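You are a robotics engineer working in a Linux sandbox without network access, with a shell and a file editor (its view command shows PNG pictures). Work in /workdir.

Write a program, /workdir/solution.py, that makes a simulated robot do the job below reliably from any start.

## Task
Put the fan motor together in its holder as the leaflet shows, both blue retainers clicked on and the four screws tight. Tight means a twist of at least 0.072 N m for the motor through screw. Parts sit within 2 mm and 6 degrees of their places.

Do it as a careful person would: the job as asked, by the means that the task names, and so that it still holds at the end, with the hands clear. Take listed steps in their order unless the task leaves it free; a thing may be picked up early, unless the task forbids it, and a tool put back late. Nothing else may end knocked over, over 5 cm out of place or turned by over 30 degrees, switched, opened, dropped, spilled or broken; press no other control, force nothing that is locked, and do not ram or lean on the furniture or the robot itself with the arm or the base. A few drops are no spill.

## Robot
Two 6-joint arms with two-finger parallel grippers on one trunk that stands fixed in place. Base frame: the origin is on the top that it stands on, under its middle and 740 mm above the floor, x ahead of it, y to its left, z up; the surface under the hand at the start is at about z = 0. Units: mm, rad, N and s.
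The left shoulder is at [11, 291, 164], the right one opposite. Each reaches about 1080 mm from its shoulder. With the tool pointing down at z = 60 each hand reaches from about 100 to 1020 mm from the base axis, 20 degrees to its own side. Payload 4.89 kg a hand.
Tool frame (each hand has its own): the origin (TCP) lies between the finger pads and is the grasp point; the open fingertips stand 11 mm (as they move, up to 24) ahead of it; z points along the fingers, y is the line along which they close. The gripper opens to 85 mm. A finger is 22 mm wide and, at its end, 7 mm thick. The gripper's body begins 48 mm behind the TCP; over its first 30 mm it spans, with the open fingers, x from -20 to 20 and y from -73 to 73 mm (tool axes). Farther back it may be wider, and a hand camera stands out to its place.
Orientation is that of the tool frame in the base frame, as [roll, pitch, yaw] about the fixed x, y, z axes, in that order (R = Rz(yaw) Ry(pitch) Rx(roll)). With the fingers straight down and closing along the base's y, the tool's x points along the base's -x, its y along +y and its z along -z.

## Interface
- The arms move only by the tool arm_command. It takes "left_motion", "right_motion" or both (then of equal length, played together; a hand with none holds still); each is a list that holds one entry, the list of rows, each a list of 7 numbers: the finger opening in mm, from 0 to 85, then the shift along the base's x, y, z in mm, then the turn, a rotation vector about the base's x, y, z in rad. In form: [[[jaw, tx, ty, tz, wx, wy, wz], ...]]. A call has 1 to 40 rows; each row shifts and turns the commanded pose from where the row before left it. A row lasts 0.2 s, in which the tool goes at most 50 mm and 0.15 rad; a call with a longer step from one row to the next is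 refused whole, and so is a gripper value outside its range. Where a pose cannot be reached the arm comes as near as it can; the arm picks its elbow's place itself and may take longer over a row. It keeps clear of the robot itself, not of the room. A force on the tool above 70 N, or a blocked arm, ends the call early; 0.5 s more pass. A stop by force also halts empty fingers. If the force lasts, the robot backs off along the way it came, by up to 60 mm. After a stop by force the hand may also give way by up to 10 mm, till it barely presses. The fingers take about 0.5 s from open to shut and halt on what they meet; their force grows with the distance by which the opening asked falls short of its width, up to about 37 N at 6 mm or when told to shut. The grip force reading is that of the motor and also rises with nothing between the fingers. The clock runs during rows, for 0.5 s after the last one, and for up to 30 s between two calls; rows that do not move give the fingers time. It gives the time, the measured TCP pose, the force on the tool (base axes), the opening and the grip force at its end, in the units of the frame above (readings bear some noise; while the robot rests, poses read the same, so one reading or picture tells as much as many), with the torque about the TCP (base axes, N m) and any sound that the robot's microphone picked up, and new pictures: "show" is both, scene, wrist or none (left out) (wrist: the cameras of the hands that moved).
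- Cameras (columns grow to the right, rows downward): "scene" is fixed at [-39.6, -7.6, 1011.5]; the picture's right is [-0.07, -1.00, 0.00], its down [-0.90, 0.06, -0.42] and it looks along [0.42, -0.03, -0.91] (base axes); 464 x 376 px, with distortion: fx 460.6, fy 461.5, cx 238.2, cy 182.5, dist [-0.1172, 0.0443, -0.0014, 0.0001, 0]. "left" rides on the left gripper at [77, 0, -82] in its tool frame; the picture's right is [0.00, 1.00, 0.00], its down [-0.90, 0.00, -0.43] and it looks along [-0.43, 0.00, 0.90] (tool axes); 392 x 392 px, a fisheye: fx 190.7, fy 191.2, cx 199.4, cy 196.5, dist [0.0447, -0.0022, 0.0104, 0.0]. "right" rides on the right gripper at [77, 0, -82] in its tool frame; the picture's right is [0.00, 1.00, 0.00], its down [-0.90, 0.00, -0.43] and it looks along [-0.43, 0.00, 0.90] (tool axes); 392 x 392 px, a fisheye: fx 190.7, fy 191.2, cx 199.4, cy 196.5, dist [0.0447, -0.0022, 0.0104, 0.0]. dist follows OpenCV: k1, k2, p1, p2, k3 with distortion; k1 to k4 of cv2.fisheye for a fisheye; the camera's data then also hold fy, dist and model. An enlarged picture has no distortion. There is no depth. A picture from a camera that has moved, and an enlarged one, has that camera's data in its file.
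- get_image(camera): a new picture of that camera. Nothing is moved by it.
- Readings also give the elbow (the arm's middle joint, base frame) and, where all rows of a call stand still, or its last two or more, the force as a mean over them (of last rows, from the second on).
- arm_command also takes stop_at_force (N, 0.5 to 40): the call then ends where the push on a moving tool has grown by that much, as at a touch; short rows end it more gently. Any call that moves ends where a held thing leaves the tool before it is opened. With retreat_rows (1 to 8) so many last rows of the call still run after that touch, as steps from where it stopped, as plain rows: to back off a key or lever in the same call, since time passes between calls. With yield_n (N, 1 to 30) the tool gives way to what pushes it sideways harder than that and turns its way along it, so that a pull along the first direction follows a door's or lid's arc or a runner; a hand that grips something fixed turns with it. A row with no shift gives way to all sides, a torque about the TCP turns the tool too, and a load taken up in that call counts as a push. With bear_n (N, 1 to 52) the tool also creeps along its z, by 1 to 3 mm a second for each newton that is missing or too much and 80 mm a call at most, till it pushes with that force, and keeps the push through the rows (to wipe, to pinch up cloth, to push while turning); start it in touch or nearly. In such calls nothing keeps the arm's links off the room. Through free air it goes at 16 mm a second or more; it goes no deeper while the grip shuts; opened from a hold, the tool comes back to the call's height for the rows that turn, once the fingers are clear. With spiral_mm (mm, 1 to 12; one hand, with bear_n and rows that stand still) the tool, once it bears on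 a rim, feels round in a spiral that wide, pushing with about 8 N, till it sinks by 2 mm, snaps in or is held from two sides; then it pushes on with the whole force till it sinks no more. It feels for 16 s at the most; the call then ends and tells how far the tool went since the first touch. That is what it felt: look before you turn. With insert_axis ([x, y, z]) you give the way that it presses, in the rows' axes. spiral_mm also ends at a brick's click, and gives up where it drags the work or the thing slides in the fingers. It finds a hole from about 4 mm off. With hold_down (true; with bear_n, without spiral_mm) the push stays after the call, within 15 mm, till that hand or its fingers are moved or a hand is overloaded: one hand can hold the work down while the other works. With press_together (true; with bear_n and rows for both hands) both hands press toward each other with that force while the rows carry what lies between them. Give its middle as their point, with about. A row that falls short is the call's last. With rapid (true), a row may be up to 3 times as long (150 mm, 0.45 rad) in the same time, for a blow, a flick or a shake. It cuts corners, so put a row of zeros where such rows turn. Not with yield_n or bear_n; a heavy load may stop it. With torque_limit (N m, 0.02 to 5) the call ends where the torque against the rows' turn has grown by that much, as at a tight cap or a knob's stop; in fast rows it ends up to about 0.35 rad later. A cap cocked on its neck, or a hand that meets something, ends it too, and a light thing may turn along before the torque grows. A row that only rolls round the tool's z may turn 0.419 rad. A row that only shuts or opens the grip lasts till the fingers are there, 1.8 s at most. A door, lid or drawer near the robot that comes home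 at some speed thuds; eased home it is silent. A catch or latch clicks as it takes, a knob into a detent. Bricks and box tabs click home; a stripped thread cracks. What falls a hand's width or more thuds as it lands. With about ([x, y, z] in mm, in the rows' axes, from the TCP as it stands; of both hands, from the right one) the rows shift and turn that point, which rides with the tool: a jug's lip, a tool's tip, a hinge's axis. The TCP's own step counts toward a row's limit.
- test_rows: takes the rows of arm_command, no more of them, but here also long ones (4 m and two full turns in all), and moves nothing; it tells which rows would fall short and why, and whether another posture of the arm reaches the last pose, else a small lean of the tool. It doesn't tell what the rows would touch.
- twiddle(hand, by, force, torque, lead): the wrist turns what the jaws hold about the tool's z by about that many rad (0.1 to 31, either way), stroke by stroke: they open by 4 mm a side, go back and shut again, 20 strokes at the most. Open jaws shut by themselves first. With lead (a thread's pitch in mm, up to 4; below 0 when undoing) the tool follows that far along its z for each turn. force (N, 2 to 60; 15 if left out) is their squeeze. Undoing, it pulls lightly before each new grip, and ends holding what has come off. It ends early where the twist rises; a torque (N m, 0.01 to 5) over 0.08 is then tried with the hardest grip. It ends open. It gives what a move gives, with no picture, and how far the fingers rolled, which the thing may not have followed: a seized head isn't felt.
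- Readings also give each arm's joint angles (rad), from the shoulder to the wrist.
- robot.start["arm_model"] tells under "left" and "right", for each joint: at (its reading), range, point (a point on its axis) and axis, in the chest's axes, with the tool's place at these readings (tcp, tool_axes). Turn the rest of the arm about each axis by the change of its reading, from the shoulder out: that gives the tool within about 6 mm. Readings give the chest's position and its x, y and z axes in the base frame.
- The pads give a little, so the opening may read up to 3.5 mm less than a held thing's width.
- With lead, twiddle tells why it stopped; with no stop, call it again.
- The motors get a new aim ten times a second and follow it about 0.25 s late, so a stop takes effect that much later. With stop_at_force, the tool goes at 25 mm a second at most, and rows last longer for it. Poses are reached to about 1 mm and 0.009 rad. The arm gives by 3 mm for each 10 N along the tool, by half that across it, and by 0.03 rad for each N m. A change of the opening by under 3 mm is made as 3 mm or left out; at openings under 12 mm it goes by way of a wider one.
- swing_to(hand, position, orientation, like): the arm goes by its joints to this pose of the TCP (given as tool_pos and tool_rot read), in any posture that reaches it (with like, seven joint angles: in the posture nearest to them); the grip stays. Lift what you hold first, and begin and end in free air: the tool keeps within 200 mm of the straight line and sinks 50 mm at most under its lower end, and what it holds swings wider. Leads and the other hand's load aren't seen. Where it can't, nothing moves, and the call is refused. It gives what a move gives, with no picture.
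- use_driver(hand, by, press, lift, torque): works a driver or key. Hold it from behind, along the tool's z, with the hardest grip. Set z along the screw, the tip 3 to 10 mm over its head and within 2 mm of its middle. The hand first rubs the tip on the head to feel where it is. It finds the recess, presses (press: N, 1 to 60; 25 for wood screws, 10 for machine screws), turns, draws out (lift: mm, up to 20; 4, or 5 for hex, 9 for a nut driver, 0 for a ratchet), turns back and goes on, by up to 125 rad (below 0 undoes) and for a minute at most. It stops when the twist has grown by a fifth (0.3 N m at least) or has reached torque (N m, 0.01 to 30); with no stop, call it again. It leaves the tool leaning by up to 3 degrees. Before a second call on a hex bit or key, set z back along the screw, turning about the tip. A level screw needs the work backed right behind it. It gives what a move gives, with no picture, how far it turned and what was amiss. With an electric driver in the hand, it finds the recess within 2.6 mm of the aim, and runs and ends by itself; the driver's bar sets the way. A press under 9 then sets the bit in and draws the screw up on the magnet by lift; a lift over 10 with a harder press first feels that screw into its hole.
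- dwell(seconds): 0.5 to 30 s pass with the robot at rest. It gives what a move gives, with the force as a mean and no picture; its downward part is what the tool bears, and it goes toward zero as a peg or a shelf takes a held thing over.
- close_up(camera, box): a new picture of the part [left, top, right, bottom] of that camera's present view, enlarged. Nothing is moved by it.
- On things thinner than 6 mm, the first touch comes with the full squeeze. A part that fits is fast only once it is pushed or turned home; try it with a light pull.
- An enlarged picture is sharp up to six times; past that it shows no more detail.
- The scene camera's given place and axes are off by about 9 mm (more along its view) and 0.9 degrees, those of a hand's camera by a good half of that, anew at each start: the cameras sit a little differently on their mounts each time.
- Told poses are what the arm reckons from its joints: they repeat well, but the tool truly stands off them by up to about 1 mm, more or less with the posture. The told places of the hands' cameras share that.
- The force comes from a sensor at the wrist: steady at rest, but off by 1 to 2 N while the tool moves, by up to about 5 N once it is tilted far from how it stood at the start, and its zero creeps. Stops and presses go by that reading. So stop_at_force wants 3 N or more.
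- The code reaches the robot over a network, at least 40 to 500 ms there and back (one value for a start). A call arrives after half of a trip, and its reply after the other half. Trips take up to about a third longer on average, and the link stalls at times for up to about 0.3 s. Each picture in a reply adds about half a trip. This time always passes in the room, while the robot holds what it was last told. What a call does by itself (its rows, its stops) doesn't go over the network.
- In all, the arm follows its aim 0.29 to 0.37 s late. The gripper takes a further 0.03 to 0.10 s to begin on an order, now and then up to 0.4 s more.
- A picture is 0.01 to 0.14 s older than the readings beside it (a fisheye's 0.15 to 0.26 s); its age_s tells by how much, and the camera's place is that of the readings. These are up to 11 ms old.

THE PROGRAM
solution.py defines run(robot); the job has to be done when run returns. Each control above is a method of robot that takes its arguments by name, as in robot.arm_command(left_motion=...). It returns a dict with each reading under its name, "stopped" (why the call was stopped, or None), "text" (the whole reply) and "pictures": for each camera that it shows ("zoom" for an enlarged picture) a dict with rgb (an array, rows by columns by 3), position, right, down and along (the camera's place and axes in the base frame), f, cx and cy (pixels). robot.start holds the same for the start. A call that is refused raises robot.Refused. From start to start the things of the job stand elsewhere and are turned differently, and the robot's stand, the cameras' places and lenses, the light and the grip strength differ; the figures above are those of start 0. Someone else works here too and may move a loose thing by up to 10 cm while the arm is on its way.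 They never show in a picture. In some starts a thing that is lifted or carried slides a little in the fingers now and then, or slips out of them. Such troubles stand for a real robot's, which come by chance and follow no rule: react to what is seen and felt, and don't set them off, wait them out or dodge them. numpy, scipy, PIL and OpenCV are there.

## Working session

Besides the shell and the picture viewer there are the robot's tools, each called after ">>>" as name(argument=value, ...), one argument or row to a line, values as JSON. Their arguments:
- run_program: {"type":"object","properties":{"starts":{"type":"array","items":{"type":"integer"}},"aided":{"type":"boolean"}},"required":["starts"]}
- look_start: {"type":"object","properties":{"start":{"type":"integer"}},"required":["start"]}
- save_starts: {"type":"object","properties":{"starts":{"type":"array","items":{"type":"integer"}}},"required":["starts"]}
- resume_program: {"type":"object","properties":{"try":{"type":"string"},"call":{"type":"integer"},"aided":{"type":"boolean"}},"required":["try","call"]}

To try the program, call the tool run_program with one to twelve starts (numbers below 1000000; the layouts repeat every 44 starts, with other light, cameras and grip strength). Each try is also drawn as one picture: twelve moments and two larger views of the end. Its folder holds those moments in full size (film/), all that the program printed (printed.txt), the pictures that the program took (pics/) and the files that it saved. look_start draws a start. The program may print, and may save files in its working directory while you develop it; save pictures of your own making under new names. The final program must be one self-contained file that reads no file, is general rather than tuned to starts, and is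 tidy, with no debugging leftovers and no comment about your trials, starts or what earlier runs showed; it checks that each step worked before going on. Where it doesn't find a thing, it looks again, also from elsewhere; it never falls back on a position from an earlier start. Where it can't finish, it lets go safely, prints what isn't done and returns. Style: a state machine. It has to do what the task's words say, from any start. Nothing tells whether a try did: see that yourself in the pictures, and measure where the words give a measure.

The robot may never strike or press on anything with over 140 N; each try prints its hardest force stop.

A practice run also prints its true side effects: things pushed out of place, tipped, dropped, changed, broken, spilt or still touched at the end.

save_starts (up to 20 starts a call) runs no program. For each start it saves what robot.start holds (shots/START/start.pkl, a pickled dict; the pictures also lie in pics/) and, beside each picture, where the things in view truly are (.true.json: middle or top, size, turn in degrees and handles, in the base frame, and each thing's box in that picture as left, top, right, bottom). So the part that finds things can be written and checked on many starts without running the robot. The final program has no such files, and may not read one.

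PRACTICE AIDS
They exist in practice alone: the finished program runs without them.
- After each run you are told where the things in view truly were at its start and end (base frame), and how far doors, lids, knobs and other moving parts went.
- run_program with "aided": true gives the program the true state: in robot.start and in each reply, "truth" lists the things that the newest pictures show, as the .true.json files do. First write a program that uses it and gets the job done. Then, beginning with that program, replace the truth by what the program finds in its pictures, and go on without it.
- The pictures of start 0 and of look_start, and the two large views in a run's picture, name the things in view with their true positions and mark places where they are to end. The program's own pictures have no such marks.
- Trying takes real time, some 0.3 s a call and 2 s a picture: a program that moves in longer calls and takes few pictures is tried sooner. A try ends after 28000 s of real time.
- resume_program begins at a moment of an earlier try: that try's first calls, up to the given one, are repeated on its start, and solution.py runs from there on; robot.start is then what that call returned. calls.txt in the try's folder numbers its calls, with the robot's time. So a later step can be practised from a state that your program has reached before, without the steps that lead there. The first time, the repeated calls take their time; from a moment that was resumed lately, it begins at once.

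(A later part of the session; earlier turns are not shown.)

```bash
cd /workdir && wc -l src/*.py && cat src/a_geometry.py src/c_things.py
```

```text
  167 src/a_geometry.py
  183 src/b_vision.py
  247 src/c_things.py
  264 src/d_hands.py
  430 src/e_bench.py
  234 src/f_job.py
 1525 total
import heapq
import itertools
from dataclasses import dataclass, replace
from enum import Enum

import cv2
import numpy as np
from numpy.lib.stride_tricks import sliding_window_view
from scipy.spatial.distance import cdist
from scipy.spatial.transform import Rotation

PI = np.pi
UP = np.array([0.0, 0.0, 1.0])


class Trouble(Exception):
    """A step did not go as planned; the state machine decides what follows."""


# ---------------------------------------------------------------- geometry
# A pose is a 4 x 4 matrix; lengths are in mm, angles in rad.

def norm(v):
    return float(np.linalg.norm(v))


def unit(v):
    return v / (np.linalg.norm(v, axis=-1, keepdims=True) + 1e-12)


def wrap(angle, period=2 * PI):
    return (angle + period / 2) % period - period / 2


def at(xy, z):
    return np.array([xy[0], xy[1], z], float)


def turn(vector):
    return cv2.Rodrigues(np.array(vector, float))[0]


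def posed(position, yaw=0.0, tilt=0.0):
    """The pose at position whose z is tilted towards the azimuth yaw."""
    pose = np.eye(4)
    pose[:3, :3], pose[:3, 3] = turn([0, 0, yaw]) @ turn([0, tilt, 0]), position
    return pose


def tool_pose(position, yaw, lean=0.0):
    """Fingers down, turned by yaw, then leant about their closing line (> 0: camera low)."""
    return posed(position, yaw, PI - lean)


def yaw_and_lean(tool):
    yaw = np.arctan2(-tool[0, 1], tool[1, 1])
    return yaw, np.arctan2(tool[0, 2] * np.cos(yaw) + tool[1, 2] * np.sin(yaw), -tool[2, 2])


def shifted(pose, shift):
    pose = pose.copy()
    pose[:3, 3] += shift
    return pose


def apply(pose, points):
    return np.asarray(points, float) @ pose[:3, :3].T + pose[:3, 3]


def inverse(pose):
    return np.linalg.inv(pose)


def nudged(pose, change, frame):
    """The pose shifted by change[:3] and turned by change[3:6], along and about frame's axes."""
    move = posed(change[:3])
    move[:3, :3] = turn(change[3:6])
    return frame @ move @ inverse(frame) @ pose


def yaw_of(pose):
    return np.arctan2(pose[1, 0], pose[0, 0])


def tilt_of(pose):
    return np.arccos(np.clip(pose[2, 2], -1, 1))


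def grid(*ranges):
    return np.array(list(itertools.product(*ranges)), float)


# An outline is an array of edge points, one row each: x, y, z and the edge's direction.

def circle(radius, z, centre=(0.0, 0.0), n=None):
    n = n or 4 * int(2.5 + radius / 2)
    a = 2 * PI * (np.arange(n) + 0.5) / n
    return np.stack([centre[0] + radius * np.cos(a), centre[1] + radius * np.sin(a),
                     np.full(n, z), -np.sin(a), np.cos(a), np.zeros(n)], 1)


def line(a, b, n=None):
    a, b = np.array(a, float), np.array(b, float)
    n = n or int(2 + norm(b - a) / 6)
    t = (np.arange(n)[:, None] + 0.5) / n
    return np.hstack([a + (b - a) * t, np.tile(unit(b - a), (n, 1))])


def rectangle(half_x, half_y, z, centre=(0.0, 0.0)):
    corners = [(centre[0] + i * half_x, centre[1] + k * half_y, z)
               for i, k in ((1, 1), (-1, 1), (-1, -1), (1, -1), (1, 1))]
    return np.vstack([line(a, b) for a, b in zip(corners, corners[1:])])


def placed(outline, pose):
    return np.hstack([apply(pose, outline[:, :3]), outline[:, 3:] @ pose[:3, :3].T])


def fourfold(*pieces):
    return np.vstack([placed(np.vstack(pieces), posed(0.0, k * PI / 2)) for k in range(4)])


class Shape:
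    """What a camera sees of a thing: fixed edges, and those of a solid of revolution about z,
    whose profile is a list of (radius, height) corners."""

    def __init__(self, *edges, profile=(), hidden=(), skin=None):
        self.profile = np.array(profile, float).reshape(-1, 2)
        rims = [circle(*corner) for corner in profile if corner[0] > 0 and corner not in hidden]
        self.edges = np.vstack([*edges, *rims])
        self.middle = self.edges[:, :3].mean(0)
        self.section = np.zeros((2300, 330), np.uint8)
        if profile:
            cv2.fillPoly(self.section, [np.int32(self.profile * 10 + 10.5)], 1)
            self.section = cv2.erode(self.section, np.ones((3, 3)))
        sides = zip(self.profile, np.roll(self.profile, 1, 0))
        self.skin = skin if skin is not None else np.vstack(
            [circle(*(a + b) / 2) for a, b in sides if norm(a - b) > 1 and a[0] + b[0] > 0])

    def showing(self, points, eye):
        steps = np.geomspace(0.4, 70, 24)[:, None]
        sight = points[:, None, :3] + unit(eye - points[:, None, :3]) * steps
        row = np.clip(sight[..., 2] * 10 + 10.5, 0, 2299).astype(int)
        column = np.clip(np.hypot(sight[..., 0], sight[..., 1]) * 10 + 10.5, 0, 329).astype(int)
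        return points[~self.section[row, column].any(1)]

    def outline(self, pose, eye):
        """The edges that show from eye with the thing at pose, in the thing's own frame."""
        eye = apply(inverse(pose), eye)
        pieces, distance = [self.edges], norm(eye[:2])
        for (r, low), (r2, high) in zip(self.profile, self.profile[1:]):
            if r == r2 and high > low + 2 and distance > r + 5:
                for a in np.arctan2(eye[1], eye[0]) + np.arccos(r / distance) * np.array([1, -1]):
                    ends = [(r * np.cos(a), r * np.sin(a), z) for z in (low, high)]
                    pieces.append(line(*ends, n=int(2 + (high - low) / 3)))
        return self.showing(np.vstack(pieces), eye)


def ring(inner, outer, height, inner_bevel, outer_bevel):
    i, o = inner_bevel, outer_bevel
    return Shape(profile=[(inner, i), (inner + i, 0), (outer - o, 0), (outer, o), (outer, height - o),
                          (outer - o, height), (inner + i, height), (inner, height - i)])


def block(half_x, half_y, height, *details):
    skin = rectangle(0.7 * half_x, 0.7 * half_y, height)
    return Shape(rectangle(half_x, half_y, height), *details, skin=skin)


# ---------------------------------------------------------------- the things of the job
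# A thing's frame has its origin in the middle of its foot and z along its axis.

@dataclass
class Grip:
    """How a part is taken: its width, the heights on its axis at which the pads may begin, how far
    they reach past that, the angles between the fingers and the axis in which it can be fitted,
    the opening asked, the room left between the fingers while they come down, and how much farther
    the pads may reach when it is only put aside."""
    width: float
    heights: tuple
    depth: float
    angles: tuple = (0.0,)
    squeeze: float = 0.0
    spare: float = 9.0
    deeper: float = 0.0


@dataclass
class Solid:
    """A box about z or, with no half_y, a tube. With corner there are four, that far out on x and y."""
    half_x: float
    half_y: float
    bottom: float
    top: float
    bore: float = -np.inf
    corner: float = 0.0

    def distance(self, points):
        level, z = np.abs(points[..., :2]) - self.corner, points[..., 2:]
        if self.half_y:
            level = level - (self.half_x, self.half_y)
        else:
            radius = np.linalg.norm(level, axis=-1, keepdims=True)
            level = np.maximum(radius - self.half_x, self.bore - radius)
        out = np.concatenate([level, np.maximum(self.bottom - z, z - self.top)], -1)
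        return np.linalg.norm(np.maximum(out, 0), axis=-1) + np.minimum(out.max(-1), 0)

    def points(self):
        x, y = self.half_x + self.corner, (self.half_y or self.half_x) + self.corner
        return grid(np.linspace(-x, x, 3 + int(x / 7)), np.linspace(-y, y, 3 + int(y / 7)),
                    np.linspace(self.bottom, self.top, 2 + int((self.top - self.bottom) / 20)))


def tube(radius, bottom, top, **options):
    return Solid(radius, 0, bottom, top, **options)


@dataclass(eq=False)
class Kind:
    """A sort of thing. solids: what it fills; period: its symmetry about z (0: round); tint: bounds
    on its redness, yellowness and brightness against the table; rests: the (tilt, height of its
    origin) in which it may lie, the usual ones first; head: what shows of it when it stands in a
    hole. A thing without a grip stays where it is."""
    name: str
    shape: Shape
    solids: list
    period: float = 0.0
    tint: tuple = ((-9, -9, -9), (9, 9, 9))
    grip: Grip = None
    rests: tuple = ((0.0, 0.0),)
    usual: int = 1
    head: Shape = None

    def __post_init__(self):
        self.points = np.vstack([solid.points() for solid in self.solids])
        self.radius, self.height = self.points[:, :2].max(), self.points[:, 2].max()
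        self.span = np.hypot(self.radius, self.radius if self.period else self.height / 2)


@dataclass(eq=False)
class Thing:
    kind: Kind
    pose: np.ndarray
    score: float = 1.0

    @property
    def middle(self):
        return apply(self.pose, [0, 0, self.kind.height / 2])

    @property
    def bottom(self):
        return apply(self.pose, self.kind.points)[:, 2].min()

    @property
    def top(self):
        return apply(self.pose, self.kind.points)[:, 2].max()

    @property
    def upright(self):
        return tilt_of(self.pose) < 0.05

    def distance(self, points):
        """How far the points are from the thing (below 0 inside)."""
        points = apply(inverse(self.pose), points)
        return np.min([solid.distance(points) for solid in self.kind.solids], 0)


def ring_kind(name, shape, tint, grip):
    radius, height = shape.profile.max(0)
    rests = [(tilt, radius * np.sin(tilt)) for tilt in np.radians([0, 90, 20, 40, 60])]
    grip = replace(grip, deeper=grip.heights[0] - grip.depth - 0.5)
    return Kind(name, shape, [tube(radius, 0, height)], 0.0, tint, grip, rests)


def shield(top, *edges):
    """An end shield: the edges of a quarter of it, and its bearing cup, whose rim is at top."""
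    cup = [(4.75, top - 15), (15, top - 15), (15, top - 0.45), (14.55, top), (13.2, top),
           (12.5, top - 0.8), (12.5, top - 5), (5.7, top - 5), (4.75, top - 5.9)]
    slot = rectangle(4, 11, top - 10.9, (23, 0))
    return Shape(fourfold(slot, *edges), profile=cup, hidden=[cup[k] for k in (0, 1, 3, 5, 6)])


HOLES = 24.5 * np.array([[1, 1], [-1, -1], [-1, 1], [1, -1]])
SCREW_PLACES = np.array([[0, y, 4] for y in (45, 15, -15, -45)], float)
WOOD = ((0.15, 0.25, -1.2), (1.1, 1.3, 9))
GREY = ((-0.2, -0.2, -9), (0.3, 0.3, 9))
SLANTS = tuple(np.radians([45, 60, 30]))

HOLDER = Kind("holder", block(55, 55, 30, circle(5.85, 30, n=32), fourfold(circle(3.6, 30.2, (49, 49)))),
              [Solid(55, 55, 0, 31), Solid(44, 44, 0, 35)], PI / 2, WOOD)
SCREW_BLOCK = Kind("screw block", block(15, 62, 32), [Solid(15, 62, 0, 32)], PI, WOOD)
ROTOR_STAND = Kind("rotor stand", block(28, 28, 40, circle(4.3, 40)), [Solid(28, 28, 0, 40)], PI / 2, WOOD)
DRIVER_STAND = Kind("driver stand", block(35, 53, 69.5, circle(5.4, 69.5)), [Solid(35, 53, 0, 70)], PI, WOOD)
BATTEN = Kind("batten", block(45, 5.5, 9), [Solid(45, 5.5, 0, 9)], PI, WOOD)
SHEET = [(-5, -210, 110), (-5, -210, 4), (-5, 210, 4), (-5, 210, 110)]
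LEAFLET = Kind("leaflet", Shape(*map(line, SHEET, SHEET[1:]), skin=line((-5, -200, 8), (-5, 200, 8))),
               [Solid(5, 212, 0, 324)], 2 * PI, ((0.06, 0.06, -9), (9, 9, 9)), rests=[(np.radians(35), 0.0)])
POST = Kind("camera post", None, [tube(110, 0, 100), tube(40, 0, 1000)])
ARM_BASE = Kind("arm's base", None, [tube(98, 0, 210)])
WALL = Kind("wall", None, [Solid(65, 700, 0, 1000)])
WALLS = [posed([480, 0, 0]), posed([0, 675, 0], PI / 2), posed([0, -675, 0], PI / 2)]    # from the holder

REAR_SHIELD = Kind(
    "rear end shield",
    shield(15, line([34, -16, 4.1], [34, 16, 4.1]), circle(5.9, 29.7, HOLES[0]), circle(2.35, 29.3, HOLES[0])),
    [Solid(34, 34, 0, 4.5), tube(15, 0, 10), tube(15, 0, 15, bore=12.5), tube(6, 0, 34, corner=24.5)],
    PI / 2, GREY, Grip(29, (15,), 8.5))
FRONT_SHIELD = Kind(
    "front end shield", shield(35, line([34, -28, 24.1], [34, 28, 24.1]), circle(2.75, 24.1, HOLES[0])),
    [Solid(34, 34, 0, 24.5), tube(15, 0, 30), tube(15, 0, 35, bore=12.5)],
    PI / 2, GREY, Grip(29, (35,), 8.5))
WINDING = [(19.5, 31), (28, 31), (28, 37), (25.5, 41), (22, 41), (19.5, 37)]
STATOR = Kind(
    "stator", Shape(fourfold(line([31, -26, 30.6], [31, 26, 30.6]), circle(2.8, 30.6, HOLES[0])),
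                    profile=WINDING, hidden=WINDING, skin=circle(24, 41.5)),
    [Solid(31, 31, 0, 31), tube(28, 0, 42, bore=19)], PI / 2, ((0.4, 0.2, -9), (9, 9, 9)), Grip(62, (31,), 14, spare=12))
SHAFT = [(0, 0), (2.7, 0), (4, 1.4), (4, 51.6), (15.8, 51.6), (17, 53.1), (17, 71.7), (15.8, 73.2),
         (4, 73.2), (4, 154.6), (2.7, 156), (0, 156)]
ROTOR = Kind(
    "rotor", Shape(profile=SHAFT, hidden=[SHAFT[k] for k in (1, 3, 8, 10)]),
    [tube(4, 0, 156), tube(17, 51.5, 73.5)], 0.0, GREY, Grip(8, (114, 128, 144), 12, SLANTS, spare=16),
    [(PI / 2, 17), (np.radians(98.5), 27.2), (np.radians(77), 4),
     *((tilt, 4 * np.sin(tilt)) for tilt in np.radians([7, 20, 35, 50, 65]))], usual=2,
    head=Shape(profile=[(0, 135), (4, 135), *SHAFT[-3:]], hidden=[(4, 135)]))
SCREW_HEAD = [(4.5, 47.7), (4.5, 50.4), (3.3, 52), (0, 52)]
SCREW = Kind(
    "screw", Shape(profile=[(0, 0), (1.5, 0), (2.1, 0.6), (2.1, 47.7), *SCREW_HEAD]),
    [tube(2.1, 0, 52), tube(4.5, 47.7, 52)], 0.0, GREY, Grip(8.8, (52,), 8, (0.0, *SLANTS)),
    [(np.radians(87.2), 2.1)], head=Shape(profile=[(0, 47.7), *SCREW_HEAD]))
PATCH = [(-21.1, y, z) for y, z in ((13.2, 124.8), (13.2, 189.5), (-13.2, 189.5), (-13.2, 124.8))]
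LABEL = np.vstack([line(a, b, 16) for a, b in zip(PATCH, PATCH[1:] + PATCH[:1])])
CROSS = fourfold(line([1.1, 1.1, 220], [5, 1.1, 220], 5), line([1.1, -1.1, 220], [5, -1.1, 220], 5))
BODY = [(3.1, 86), (12, 92), (21, 118), (20.9, 220), (0, 220)]
DRIVER = Kind(
    "driver", Shape(LABEL, profile=[(0, 0), (0.5, 0), (2.5, 5), (2.5, 19), (3.1, 19), *BODY],
                    hidden=[(2.5, 19), (3.1, 19), *BODY]),
    [tube(3.2, 0, 86), tube(22, 86, 220)], 2 * PI, grip=Grip(42, (220,), 42, spare=18),
    head=Shape(LABEL, CROSS, skin=CROSS))
CAP = [(13, 0), (15, 0), (15, 9.05), (14.55, 9.5), (10.5, 9.5), (10.5, 10.6), (10.1, 11), (8.9, 11),
       (8.5, 10.4), (8.5, 9.5), (5.5, 9.5), (4.75, 8.7), (4.75, 8), (5.3, 7.5), (13, 7.5)]
RETAINER = ring_kind("retainer", Shape(profile=CAP, hidden=[CAP[k] for k in (3, 4, 6, 7, 9, 10)]),
                     ((-9, -9, -9), (0.06, -0.03, 9)), Grip(29.7, (9.5,), 6.5))
BUSH = ring_kind("bush", ring(4.25, 7, 12, 0.9, 0.45), ((0.15, 0.3, -1.5), (0.9, 9, 0.3)), Grip(14, (12,), 5.7))
FELT = ring_kind("felt ring", ring(7.4, 12, 10, 0.8, 0.45), ((0.05, 0.25, -0.5), (0.4, 9, 9)),
                 Grip(23.3, (10,), 3.8, squeeze=23))
WASHER = ring_kind("washer", ring(4.3, 8, 4, 0.8, 0.4), ((0.35, -0.2, -9), (9, 0.3, 9)),
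                   Grip(16, (4,), 3.5, squeeze=13, spare=7))
SLEEVE = ring_kind("sleeve", ring(4.3, 7, 10, 0.8, 0.4), ((-0.2, -0.2, -9), (0.25, 0.22, -0.15)),
                   Grip(13.8, (10,), 5))

FIXTURES = [DRIVER_STAND, SCREW_BLOCK, ROTOR_STAND, BATTEN]
LOOSE = [STATOR, FRONT_SHIELD, REAR_SHIELD, ROTOR, RETAINER, FELT, WASHER, BUSH, SLEEVE, SCREW]


def resting_poses(kind, rests, scale):
    """The ways the kind may lie, each with its middle over the origin."""
    poses = []
    for tilt, z in rests:
        sweep = kind.span * (1 if kind.period else np.sin(tilt)) if kind.grip else 0
        period = kind.period if tilt == 0 else 2 * PI
        for yaw in np.arange(0, period, min(3.2 * scale / sweep, 0.5)) if sweep else [0.0]:
            pose = posed([0, 0, z], yaw, tilt)
            poses.append(shifted(pose, -at(Thing(kind, pose).middle, 0)))
    return poses


def looseness(kind, pose):
    """How far a thing that lies about like pose may be off it: along x, y, z, then about them."""
    if not kind.grip:
        return 3, 3, 0, 0, 0, 0.01
    if tilt_of(pose) < 0.01:
        return 3, 3, 0, 0, 0, 0.1 * bool(kind.period)
    return 3, 3, 0.3, 0.02, 0.02, 0.1


def spot(picture, kind, centre, half, rests, count=1):
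    """The likeliest things of the kind whose middle is within half of centre."""
    scale = max(min(kind.span / 24, 1.8), min(picture.pixel_size(at(centre, 0)), 0.8))
    poses = [shifted(pose, at(centre, 0)) for pose in resting_poses(kind, rests, scale)]
    things = []
    for score, pose in search(picture, kind.shape, poses, half + scale, scale, count):
        if score > 0.25:
            pose, share = fit([picture], kind.shape, pose, looseness(kind, pose), 2 * scale)
            tint = picture.tint(kind.shape, pose)
            if ((tint > kind.tint[0]) & (tint < kind.tint[1])).all():
                things.append(Thing(kind, pose, (score + share) / 2))
    return things


def locate(pictures, kind, centre, half, floors):
    """The things of the kind that two pictures show within half of centre, lying in any way on or
    near one of the floors; the likeliest first."""
    things = []
    for (picture, other), (tilt, z), floor in itertools.product(
            itertools.permutations(pictures), kind.rests, floors):
        for thing in spot(picture, kind, centre, half, [(tilt, z + floor)]):
            ray = unit(picture.eye - thing.middle)
            moves = np.array([posed(ray * step) for step in np.arange(-12, 12.1, 0.75)])
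            rates = rate(other, kind.shape, thing.pose, moves, kind.span / 24)
            spread = (3, 3, 3, 0.15, 0.15, 0.15) if tilt and kind.grip else (3, 3, 3, 0, 0, 0.1 * bool(kind.period))
            pose, share = fit(pictures, kind.shape, moves[rates.argmax()] @ thing.pose, spread, 2.0)
            if not tilt and pose[2, 3] < 3:
                pose, share = fit(pictures, kind.shape, posed(at(pose[:3, 3], 0), yaw_of(pose)), looseness(kind, pose))
            things.append(Thing(kind, pose, (thing.score + rates.max() + share) / 3))
    return sorted(things, key=lambda thing: -thing.score - 0.05 * thing.upright)


def measure(pictures, kind, pose, half, spread):
    """The thing that stands within half of pose, turned about the same way."""
    shape = kind.head if kind.head and tilt_of(pose) < 0.05 else kind.shape
    scale = max(min(kind.radius / 20, 1.0), pictures[0].pixel_size(apply(pose, shape.middle)))
    score, pose = search(pictures[0], shape, [pose], half, scale)[0]
    pose, share = fit(pictures, shape, pose, spread, 3 * scale)
    return Thing(kind, pose, (score + share) / 2)
```

```bash
cd /workdir && cat src/d_hands.py
```

```text
# ---------------------------------------------------------------- hands
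# Balls are rows of x, y, z and radius.

PALM = np.array([[0, 0, -95, 48], [0, 0, -140, 48], [0, 0, -190, 48], [50, 0, -92, 26], [77, 0, -82, 28]])


def finger_balls(opening):
    across = opening / 2 + np.array([1, 6.5])
    return grid(np.linspace(-10, 10, 6), [*across, *-across], fingertip(opening) - np.array([1, 5, 11, 17]), [1])


def gripper_balls(opening):
    """Balls that fill the gripper and its camera, in the tool's frame."""
    half = opening / 2
    links = grid([-5, 5], half + np.array([7, 17, 25]), fingertip(opening) - np.array([26, 36, 46]), [8])
    side = np.vstack([links, grid([0], [20, max(half + 15, 45)], [-45, -65], [22])])
    return np.vstack([finger_balls(opening), side, side * [1, -1, 1, 1], PALM])


def balls_at(centres, radius):
    return np.hstack([centres, np.full((len(centres), 1), radius)])


def carried(balls, pose):
    return np.hstack([apply(pose, balls[:, :3]), balls[:, 3:]])


def lowest(balls):
    return (balls[:, 2] - balls[:, 3]).min()


def gap(balls, things):
    return min([(thing.distance(balls[:, :3]) - balls[:, 3]).min() for thing in things], default=np.inf)


def apart(balls, others):
    return (cdist(balls[:, :3], others[:, :3]) - balls[:, 3:] - others[:, 3]).min()


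@dataclass(eq=False)
class Posture:
    """Where the arm points, how its wrist is rolled, and balls that fill its two halves."""
    heading: float
    roll: float
    upper: np.ndarray
    lower: np.ndarray


class Hand:
    """One arm with its gripper and camera. Poses are in the frame that both hands share."""

    def __init__(self, robot, side):
        self.robot, self.side, self.reply = robot, side, robot.start
        self.outward = 1 if side == "left" else -1
        self.base = np.add(robot.start["chest position"], robot.start["arm_model"][side]["point"][0])
        self.mount, self.bias, self.shift = np.eye(4), np.zeros(3), np.zeros(3)
        self.lens = robot.start["pictures"][side]
        self.lens_pose = inverse(self.told) @ camera_pose(self.lens)
        self.jaw = 85.0
        self.load = None    # the thing in the fingers, with its pose in the tool's frame
        self.heard = ""
        self.park = tool_pose([450, 260 * self.outward, 560], 0)
        posture = self.posture(self.park)
        self.parked = np.vstack([posture.upper, posture.lower, carried(gripper_balls(85), self.park)])

    @property
    def told(self):
        pose = posed(self.reply[f"{self.side}_tool_pos"])
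        pose[:3, :3] = Rotation.from_euler("xyz", self.reply[f"{self.side}_tool_rot"]).as_matrix()
        return pose

    @property
    def pose(self):
        return shifted(self.told, self.shift)

    @property
    def opening(self):
        return float(self.reply[f"{self.side}_gripper_width"])

    def spans(self, kind):
        """Whether the fingers stand as they would on a thing of the kind."""
        return abs(self.opening - kind.grip.width + 0.3) < 2.3

    @property
    def tips(self):
        """The height of the fingers' lowest point."""
        return lowest(carried(finger_balls(self.opening), self.pose))

    @property
    def foot(self):
        """Where the foot of the held thing is."""
        return (self.pose @ self.load.pose)[:3, 3]

    def posture(self, tool):
        """How the arm stands with its tool at that pose; None out of reach."""
        wrist = tool[:3, 3] - 242 * tool[:3, 2]
        out = (wrist - self.base)[:2]
        if norm(out) < 170:
            return None
        heading = np.arctan2(out[1], out[0]) + self.outward * np.arcsin(134 / norm(out))
        ahead, left = turn([0, 0, heading]).T[:2]
        inward = -self.outward * left
        knuckle = wrist - 100 * unit(np.cross(tool[:3, 2], left))
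        x, z = (knuckle - self.base) @ ahead, knuckle[2] - self.base[2]
        length = np.hypot(x, z)
        roll = np.arctan2(-left @ tool[:3, 0], left @ tool[:3, 1])
        if not 145 < length < 800 or abs(roll) > 3.02:
            return None
        rise = np.arctan2(z, x) + np.arccos((425 ** 2 + length ** 2 - 392 ** 2) / (2 * 425 * length))
        elbow = self.base + 425 * (np.cos(rise) * ahead + np.sin(rise) * UP)
        upper = np.vstack([balls_at(self.base + np.outer([70, 138], inward), 82),
                           balls_at(np.linspace(self.base, elbow, 10) + 138 * inward, 72)])
        forearm = np.linspace(elbow + 7 * inward, knuckle - 127 * inward, 7)
        return Posture(heading, roll, upper, balls_at(np.vstack([forearm, knuckle, wrist]), 60))

    def balls(self):
        """Balls that fill the gripper and its load, in the tool's frame."""
        balls = gripper_balls(max(self.opening, self.jaw))
        if self.load:
            return np.vstack([balls, balls_at(apply(self.load.pose, self.load.kind.points), 0)])
        return balls

    @property
    def bottom(self):
        """The height of the lowest point of the gripper and its load."""
        return lowest(carried(self.balls(), self.pose))

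    def effort(self, tool):
        """What a pose costs: the way there, a stretched or cramped arm, a wrist near its stop."""
        posture = self.posture(tool)
        way = np.abs(self.coordinates(tool) - self.coordinates(self.pose)) @ [0.002, 0.002, 0, 0.7, 0.7]
        reach = norm((posture.lower[-1, :3] - self.base)[:2])
        return (way + max(reach - 450, 0) / 50 + max(260 - reach, 0) / 15
                + 15 * max(abs(posture.roll) - 2.5, 0))

    def coordinates(self, tool):
        """x, y, z, the yaw counted the way that keeps the wrist within its range, and the lean."""
        yaw, lean = yaw_and_lean(tool)
        out, posture = tool[:3, 3] - self.base, self.posture(tool)
        near = posture.heading + posture.roll if posture else np.arctan2(out[1], out[0])
        return np.array([*tool[:3, 3], near + wrap(yaw - near), lean])

    def path(self, corners, step, swing=0.13):
        """Tool poses through the corners, at most step (mm) and swing (rad) apart."""
        poses = corners[:1]
        for a, b in itertools.pairwise(map(self.coordinates, corners)):
            n = int(max(1, np.ceil(norm((b - a)[:3]) / step), np.ceil(np.abs(b - a)[3:].sum() / swing)))
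            poses += [tool_pose(v[:3], *v[3:]) for v in np.linspace(a, b, n + 1)[1:]]
        return poses

    def rows(self, corners, step, swing=0.13):
        return [[float(v) for v in (self.jaw, *(b - a)[:3, 3],
                                    *Rotation.from_matrix(b[:3, :3] @ a[:3, :3].T).as_rotvec())]
                for a, b in itertools.pairwise(self.path([self.pose, *corners], step, swing))]

    def steps(self, shift, step):
        n = int(np.ceil(norm(shift) / step)) or 1
        return [[float(v) for v in (self.jaw, *(shift / n), 0, 0, 0)] for _ in range(n)]

    def still(self, count):
        return self.steps(np.zeros(3), 1) * count

    def objection(self, corners):
        """Why the robot could not go through the corners; empty if it could."""
        text = self.robot.test_rows(**{f"{self.side}_motion": [self.rows(corners, 120, 0.5)[:40]]})["text"]
        return text if "fall short" in text else ""

    def note(self, reply):
        self.reply = reply
        self.heard += str(reply.get("heard") or "")
        return reply["stopped"] or ""

    def play(self, rows, **options):
        """Returns whether a touch ended the rows; any other stop is trouble."""
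        for first in range(0, len(rows), 40):
            motion = {f"{self.side}_motion": [rows[first:first + 40]]}
            stopped = self.note(self.robot.arm_command(**motion, **options))
            if self.load and ("left the tool" in stopped or not self.spans(self.load.kind)):
                name, self.load = self.load.kind.name, None
                raise Trouble(f"the {name} slipped out of the {self.side} hand")
            if "as much as was asked" in stopped:
                return True
            if stopped:
                raise Trouble(f"the {self.side} hand was stopped: {stopped}")
        return False

    def move(self, *corners):
        """Goes through the corners, with a short halt at each so that none is cut."""
        self.play(self.rows([corner for corner in corners for _ in range(2)], 35))
        if norm((self.pose - corners[-1])[:3, 3]) > 8:
            raise Trouble(f"the {self.side} hand fell short of its aim")

    def slide(self, shift, step=15.0):
        self.play(self.steps(shift, step) + self.still(1))

    def feel(self, shift, force, step):
        """Moves by shift, or till it touches with force; returns whether it touched."""
        return self.play(self.steps(shift, step), stop_at_force=force)

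    def settle(self, target, point=(0, 0, 0), tolerance=0.45):
        """Brings point (in the tool's frame) to target with small corrections."""
        for gain in (1, 1, 0.7, 0.5, 0.5):
            miss = target - apply(self.pose, point)
            if norm(miss[:2]) < tolerance and abs(miss[2]) < 1:
                return
            self.slide(gain * miss)

    def grip(self, opening):
        self.jaw = float(min(opening, 85))
        self.play(self.still(2))

    def look(self, point, radius):
        """An enlarged picture of what lies within radius of point."""
        lens, v = self.lens, apply(inverse(self.pose @ self.lens_pose @ self.mount), point)
        off_axis = max(norm(v[:2]), 1e-6)
        angle = np.arctan2(off_axis, v[2])
        angle *= 1 + sum(k * angle ** (2 * i + 2) for i, k in enumerate(lens["dist"]))
        middle = np.array([lens["cx"], lens["cy"]]) + lens["f"] * angle * v[:2] / off_axis
        size = np.array(np.shape(lens["rgb"])[1::-1])
        half = np.clip(lens["f"] * np.arctan(radius / norm(v)), size[0] / 12, size[0] / 2.6)
        middle = np.clip(middle, half, size - half)
        box = [int(round(k)) for k in (*(middle - half), *(middle + half))]
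        return Picture(self.robot.close_up(camera=self.side, box=box)["pictures"]["zoom"], self)

    def calibrate(self, pictures, holder):
        """Fits the camera's mount to pictures of the holder taken all round; returns its pose."""
        far = pictures[:3]
        self.bias = at(np.mean([(p.told - p.told_tool @ self.lens_pose)[:2, 3] for p in far], 0), 0)
        places = np.array([thing.pose[:3, 3] for picture in far
                           for thing in spot(picture, HOLDER, holder[:3, 3], 30, HOLDER.rests)])
        if len(places) < 3:
            raise Trouble(f"the {self.side} camera does not see the holder")
        holder = posed(places.mean(0))
        offsets = [(holder[:3, 3] - place) @ p.camera[:3, :3] for place, p in zip(places, far)]
        mount = self.mount @ posed(np.mean(offsets, 0))

        def pose_of(x):
            self.mount = mount @ nudged(np.eye(4), x[:6], np.eye(4))
            for picture in pictures:
                picture.correct()
            return nudged(holder, [x[6], x[7], 0, 0, 0, x[8]], holder)

        spread = [6, 6, 8, 0.01, 0.01, 0.01, 10, 10, 0.01]
        x, share = adjust(pictures, HOLDER.shape, pose_of, spread, [14, 10, 6, 4, 2.5, 2, 2])
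        if share < 0.5:
            self.mount = np.eye(4)
            raise Trouble(f"the {self.side} camera does not agree with the holder")
        return pose_of(x)

    def check_load(self):
        """Measures how the held thing sits in the fingers."""
        kind = self.load.kind
        held = Thing(kind, self.pose @ self.load.pose)
        picture = self.look(held.middle, kind.span + 8)
        pads = self.pose @ posed([0, 0, fingertip(self.opening) - kind.grip.depth / 2])
        spread = 1.5, 0.5, 0.2, 0.01, 0.02 * (kind.height > 45), 0.03 * bool(kind.period)
        pose, share = fit([picture], kind.shape, held.pose, spread, 2.0, pads)
        self.load = Thing(kind, inverse(self.pose) @ pose, share)
        if share < 0.25:
            if self.reply[f"{self.side}_grip_force"] < 0.35:
                self.load = None
            raise Trouble(f"the {kind.name} is not where the fingers took it")
```

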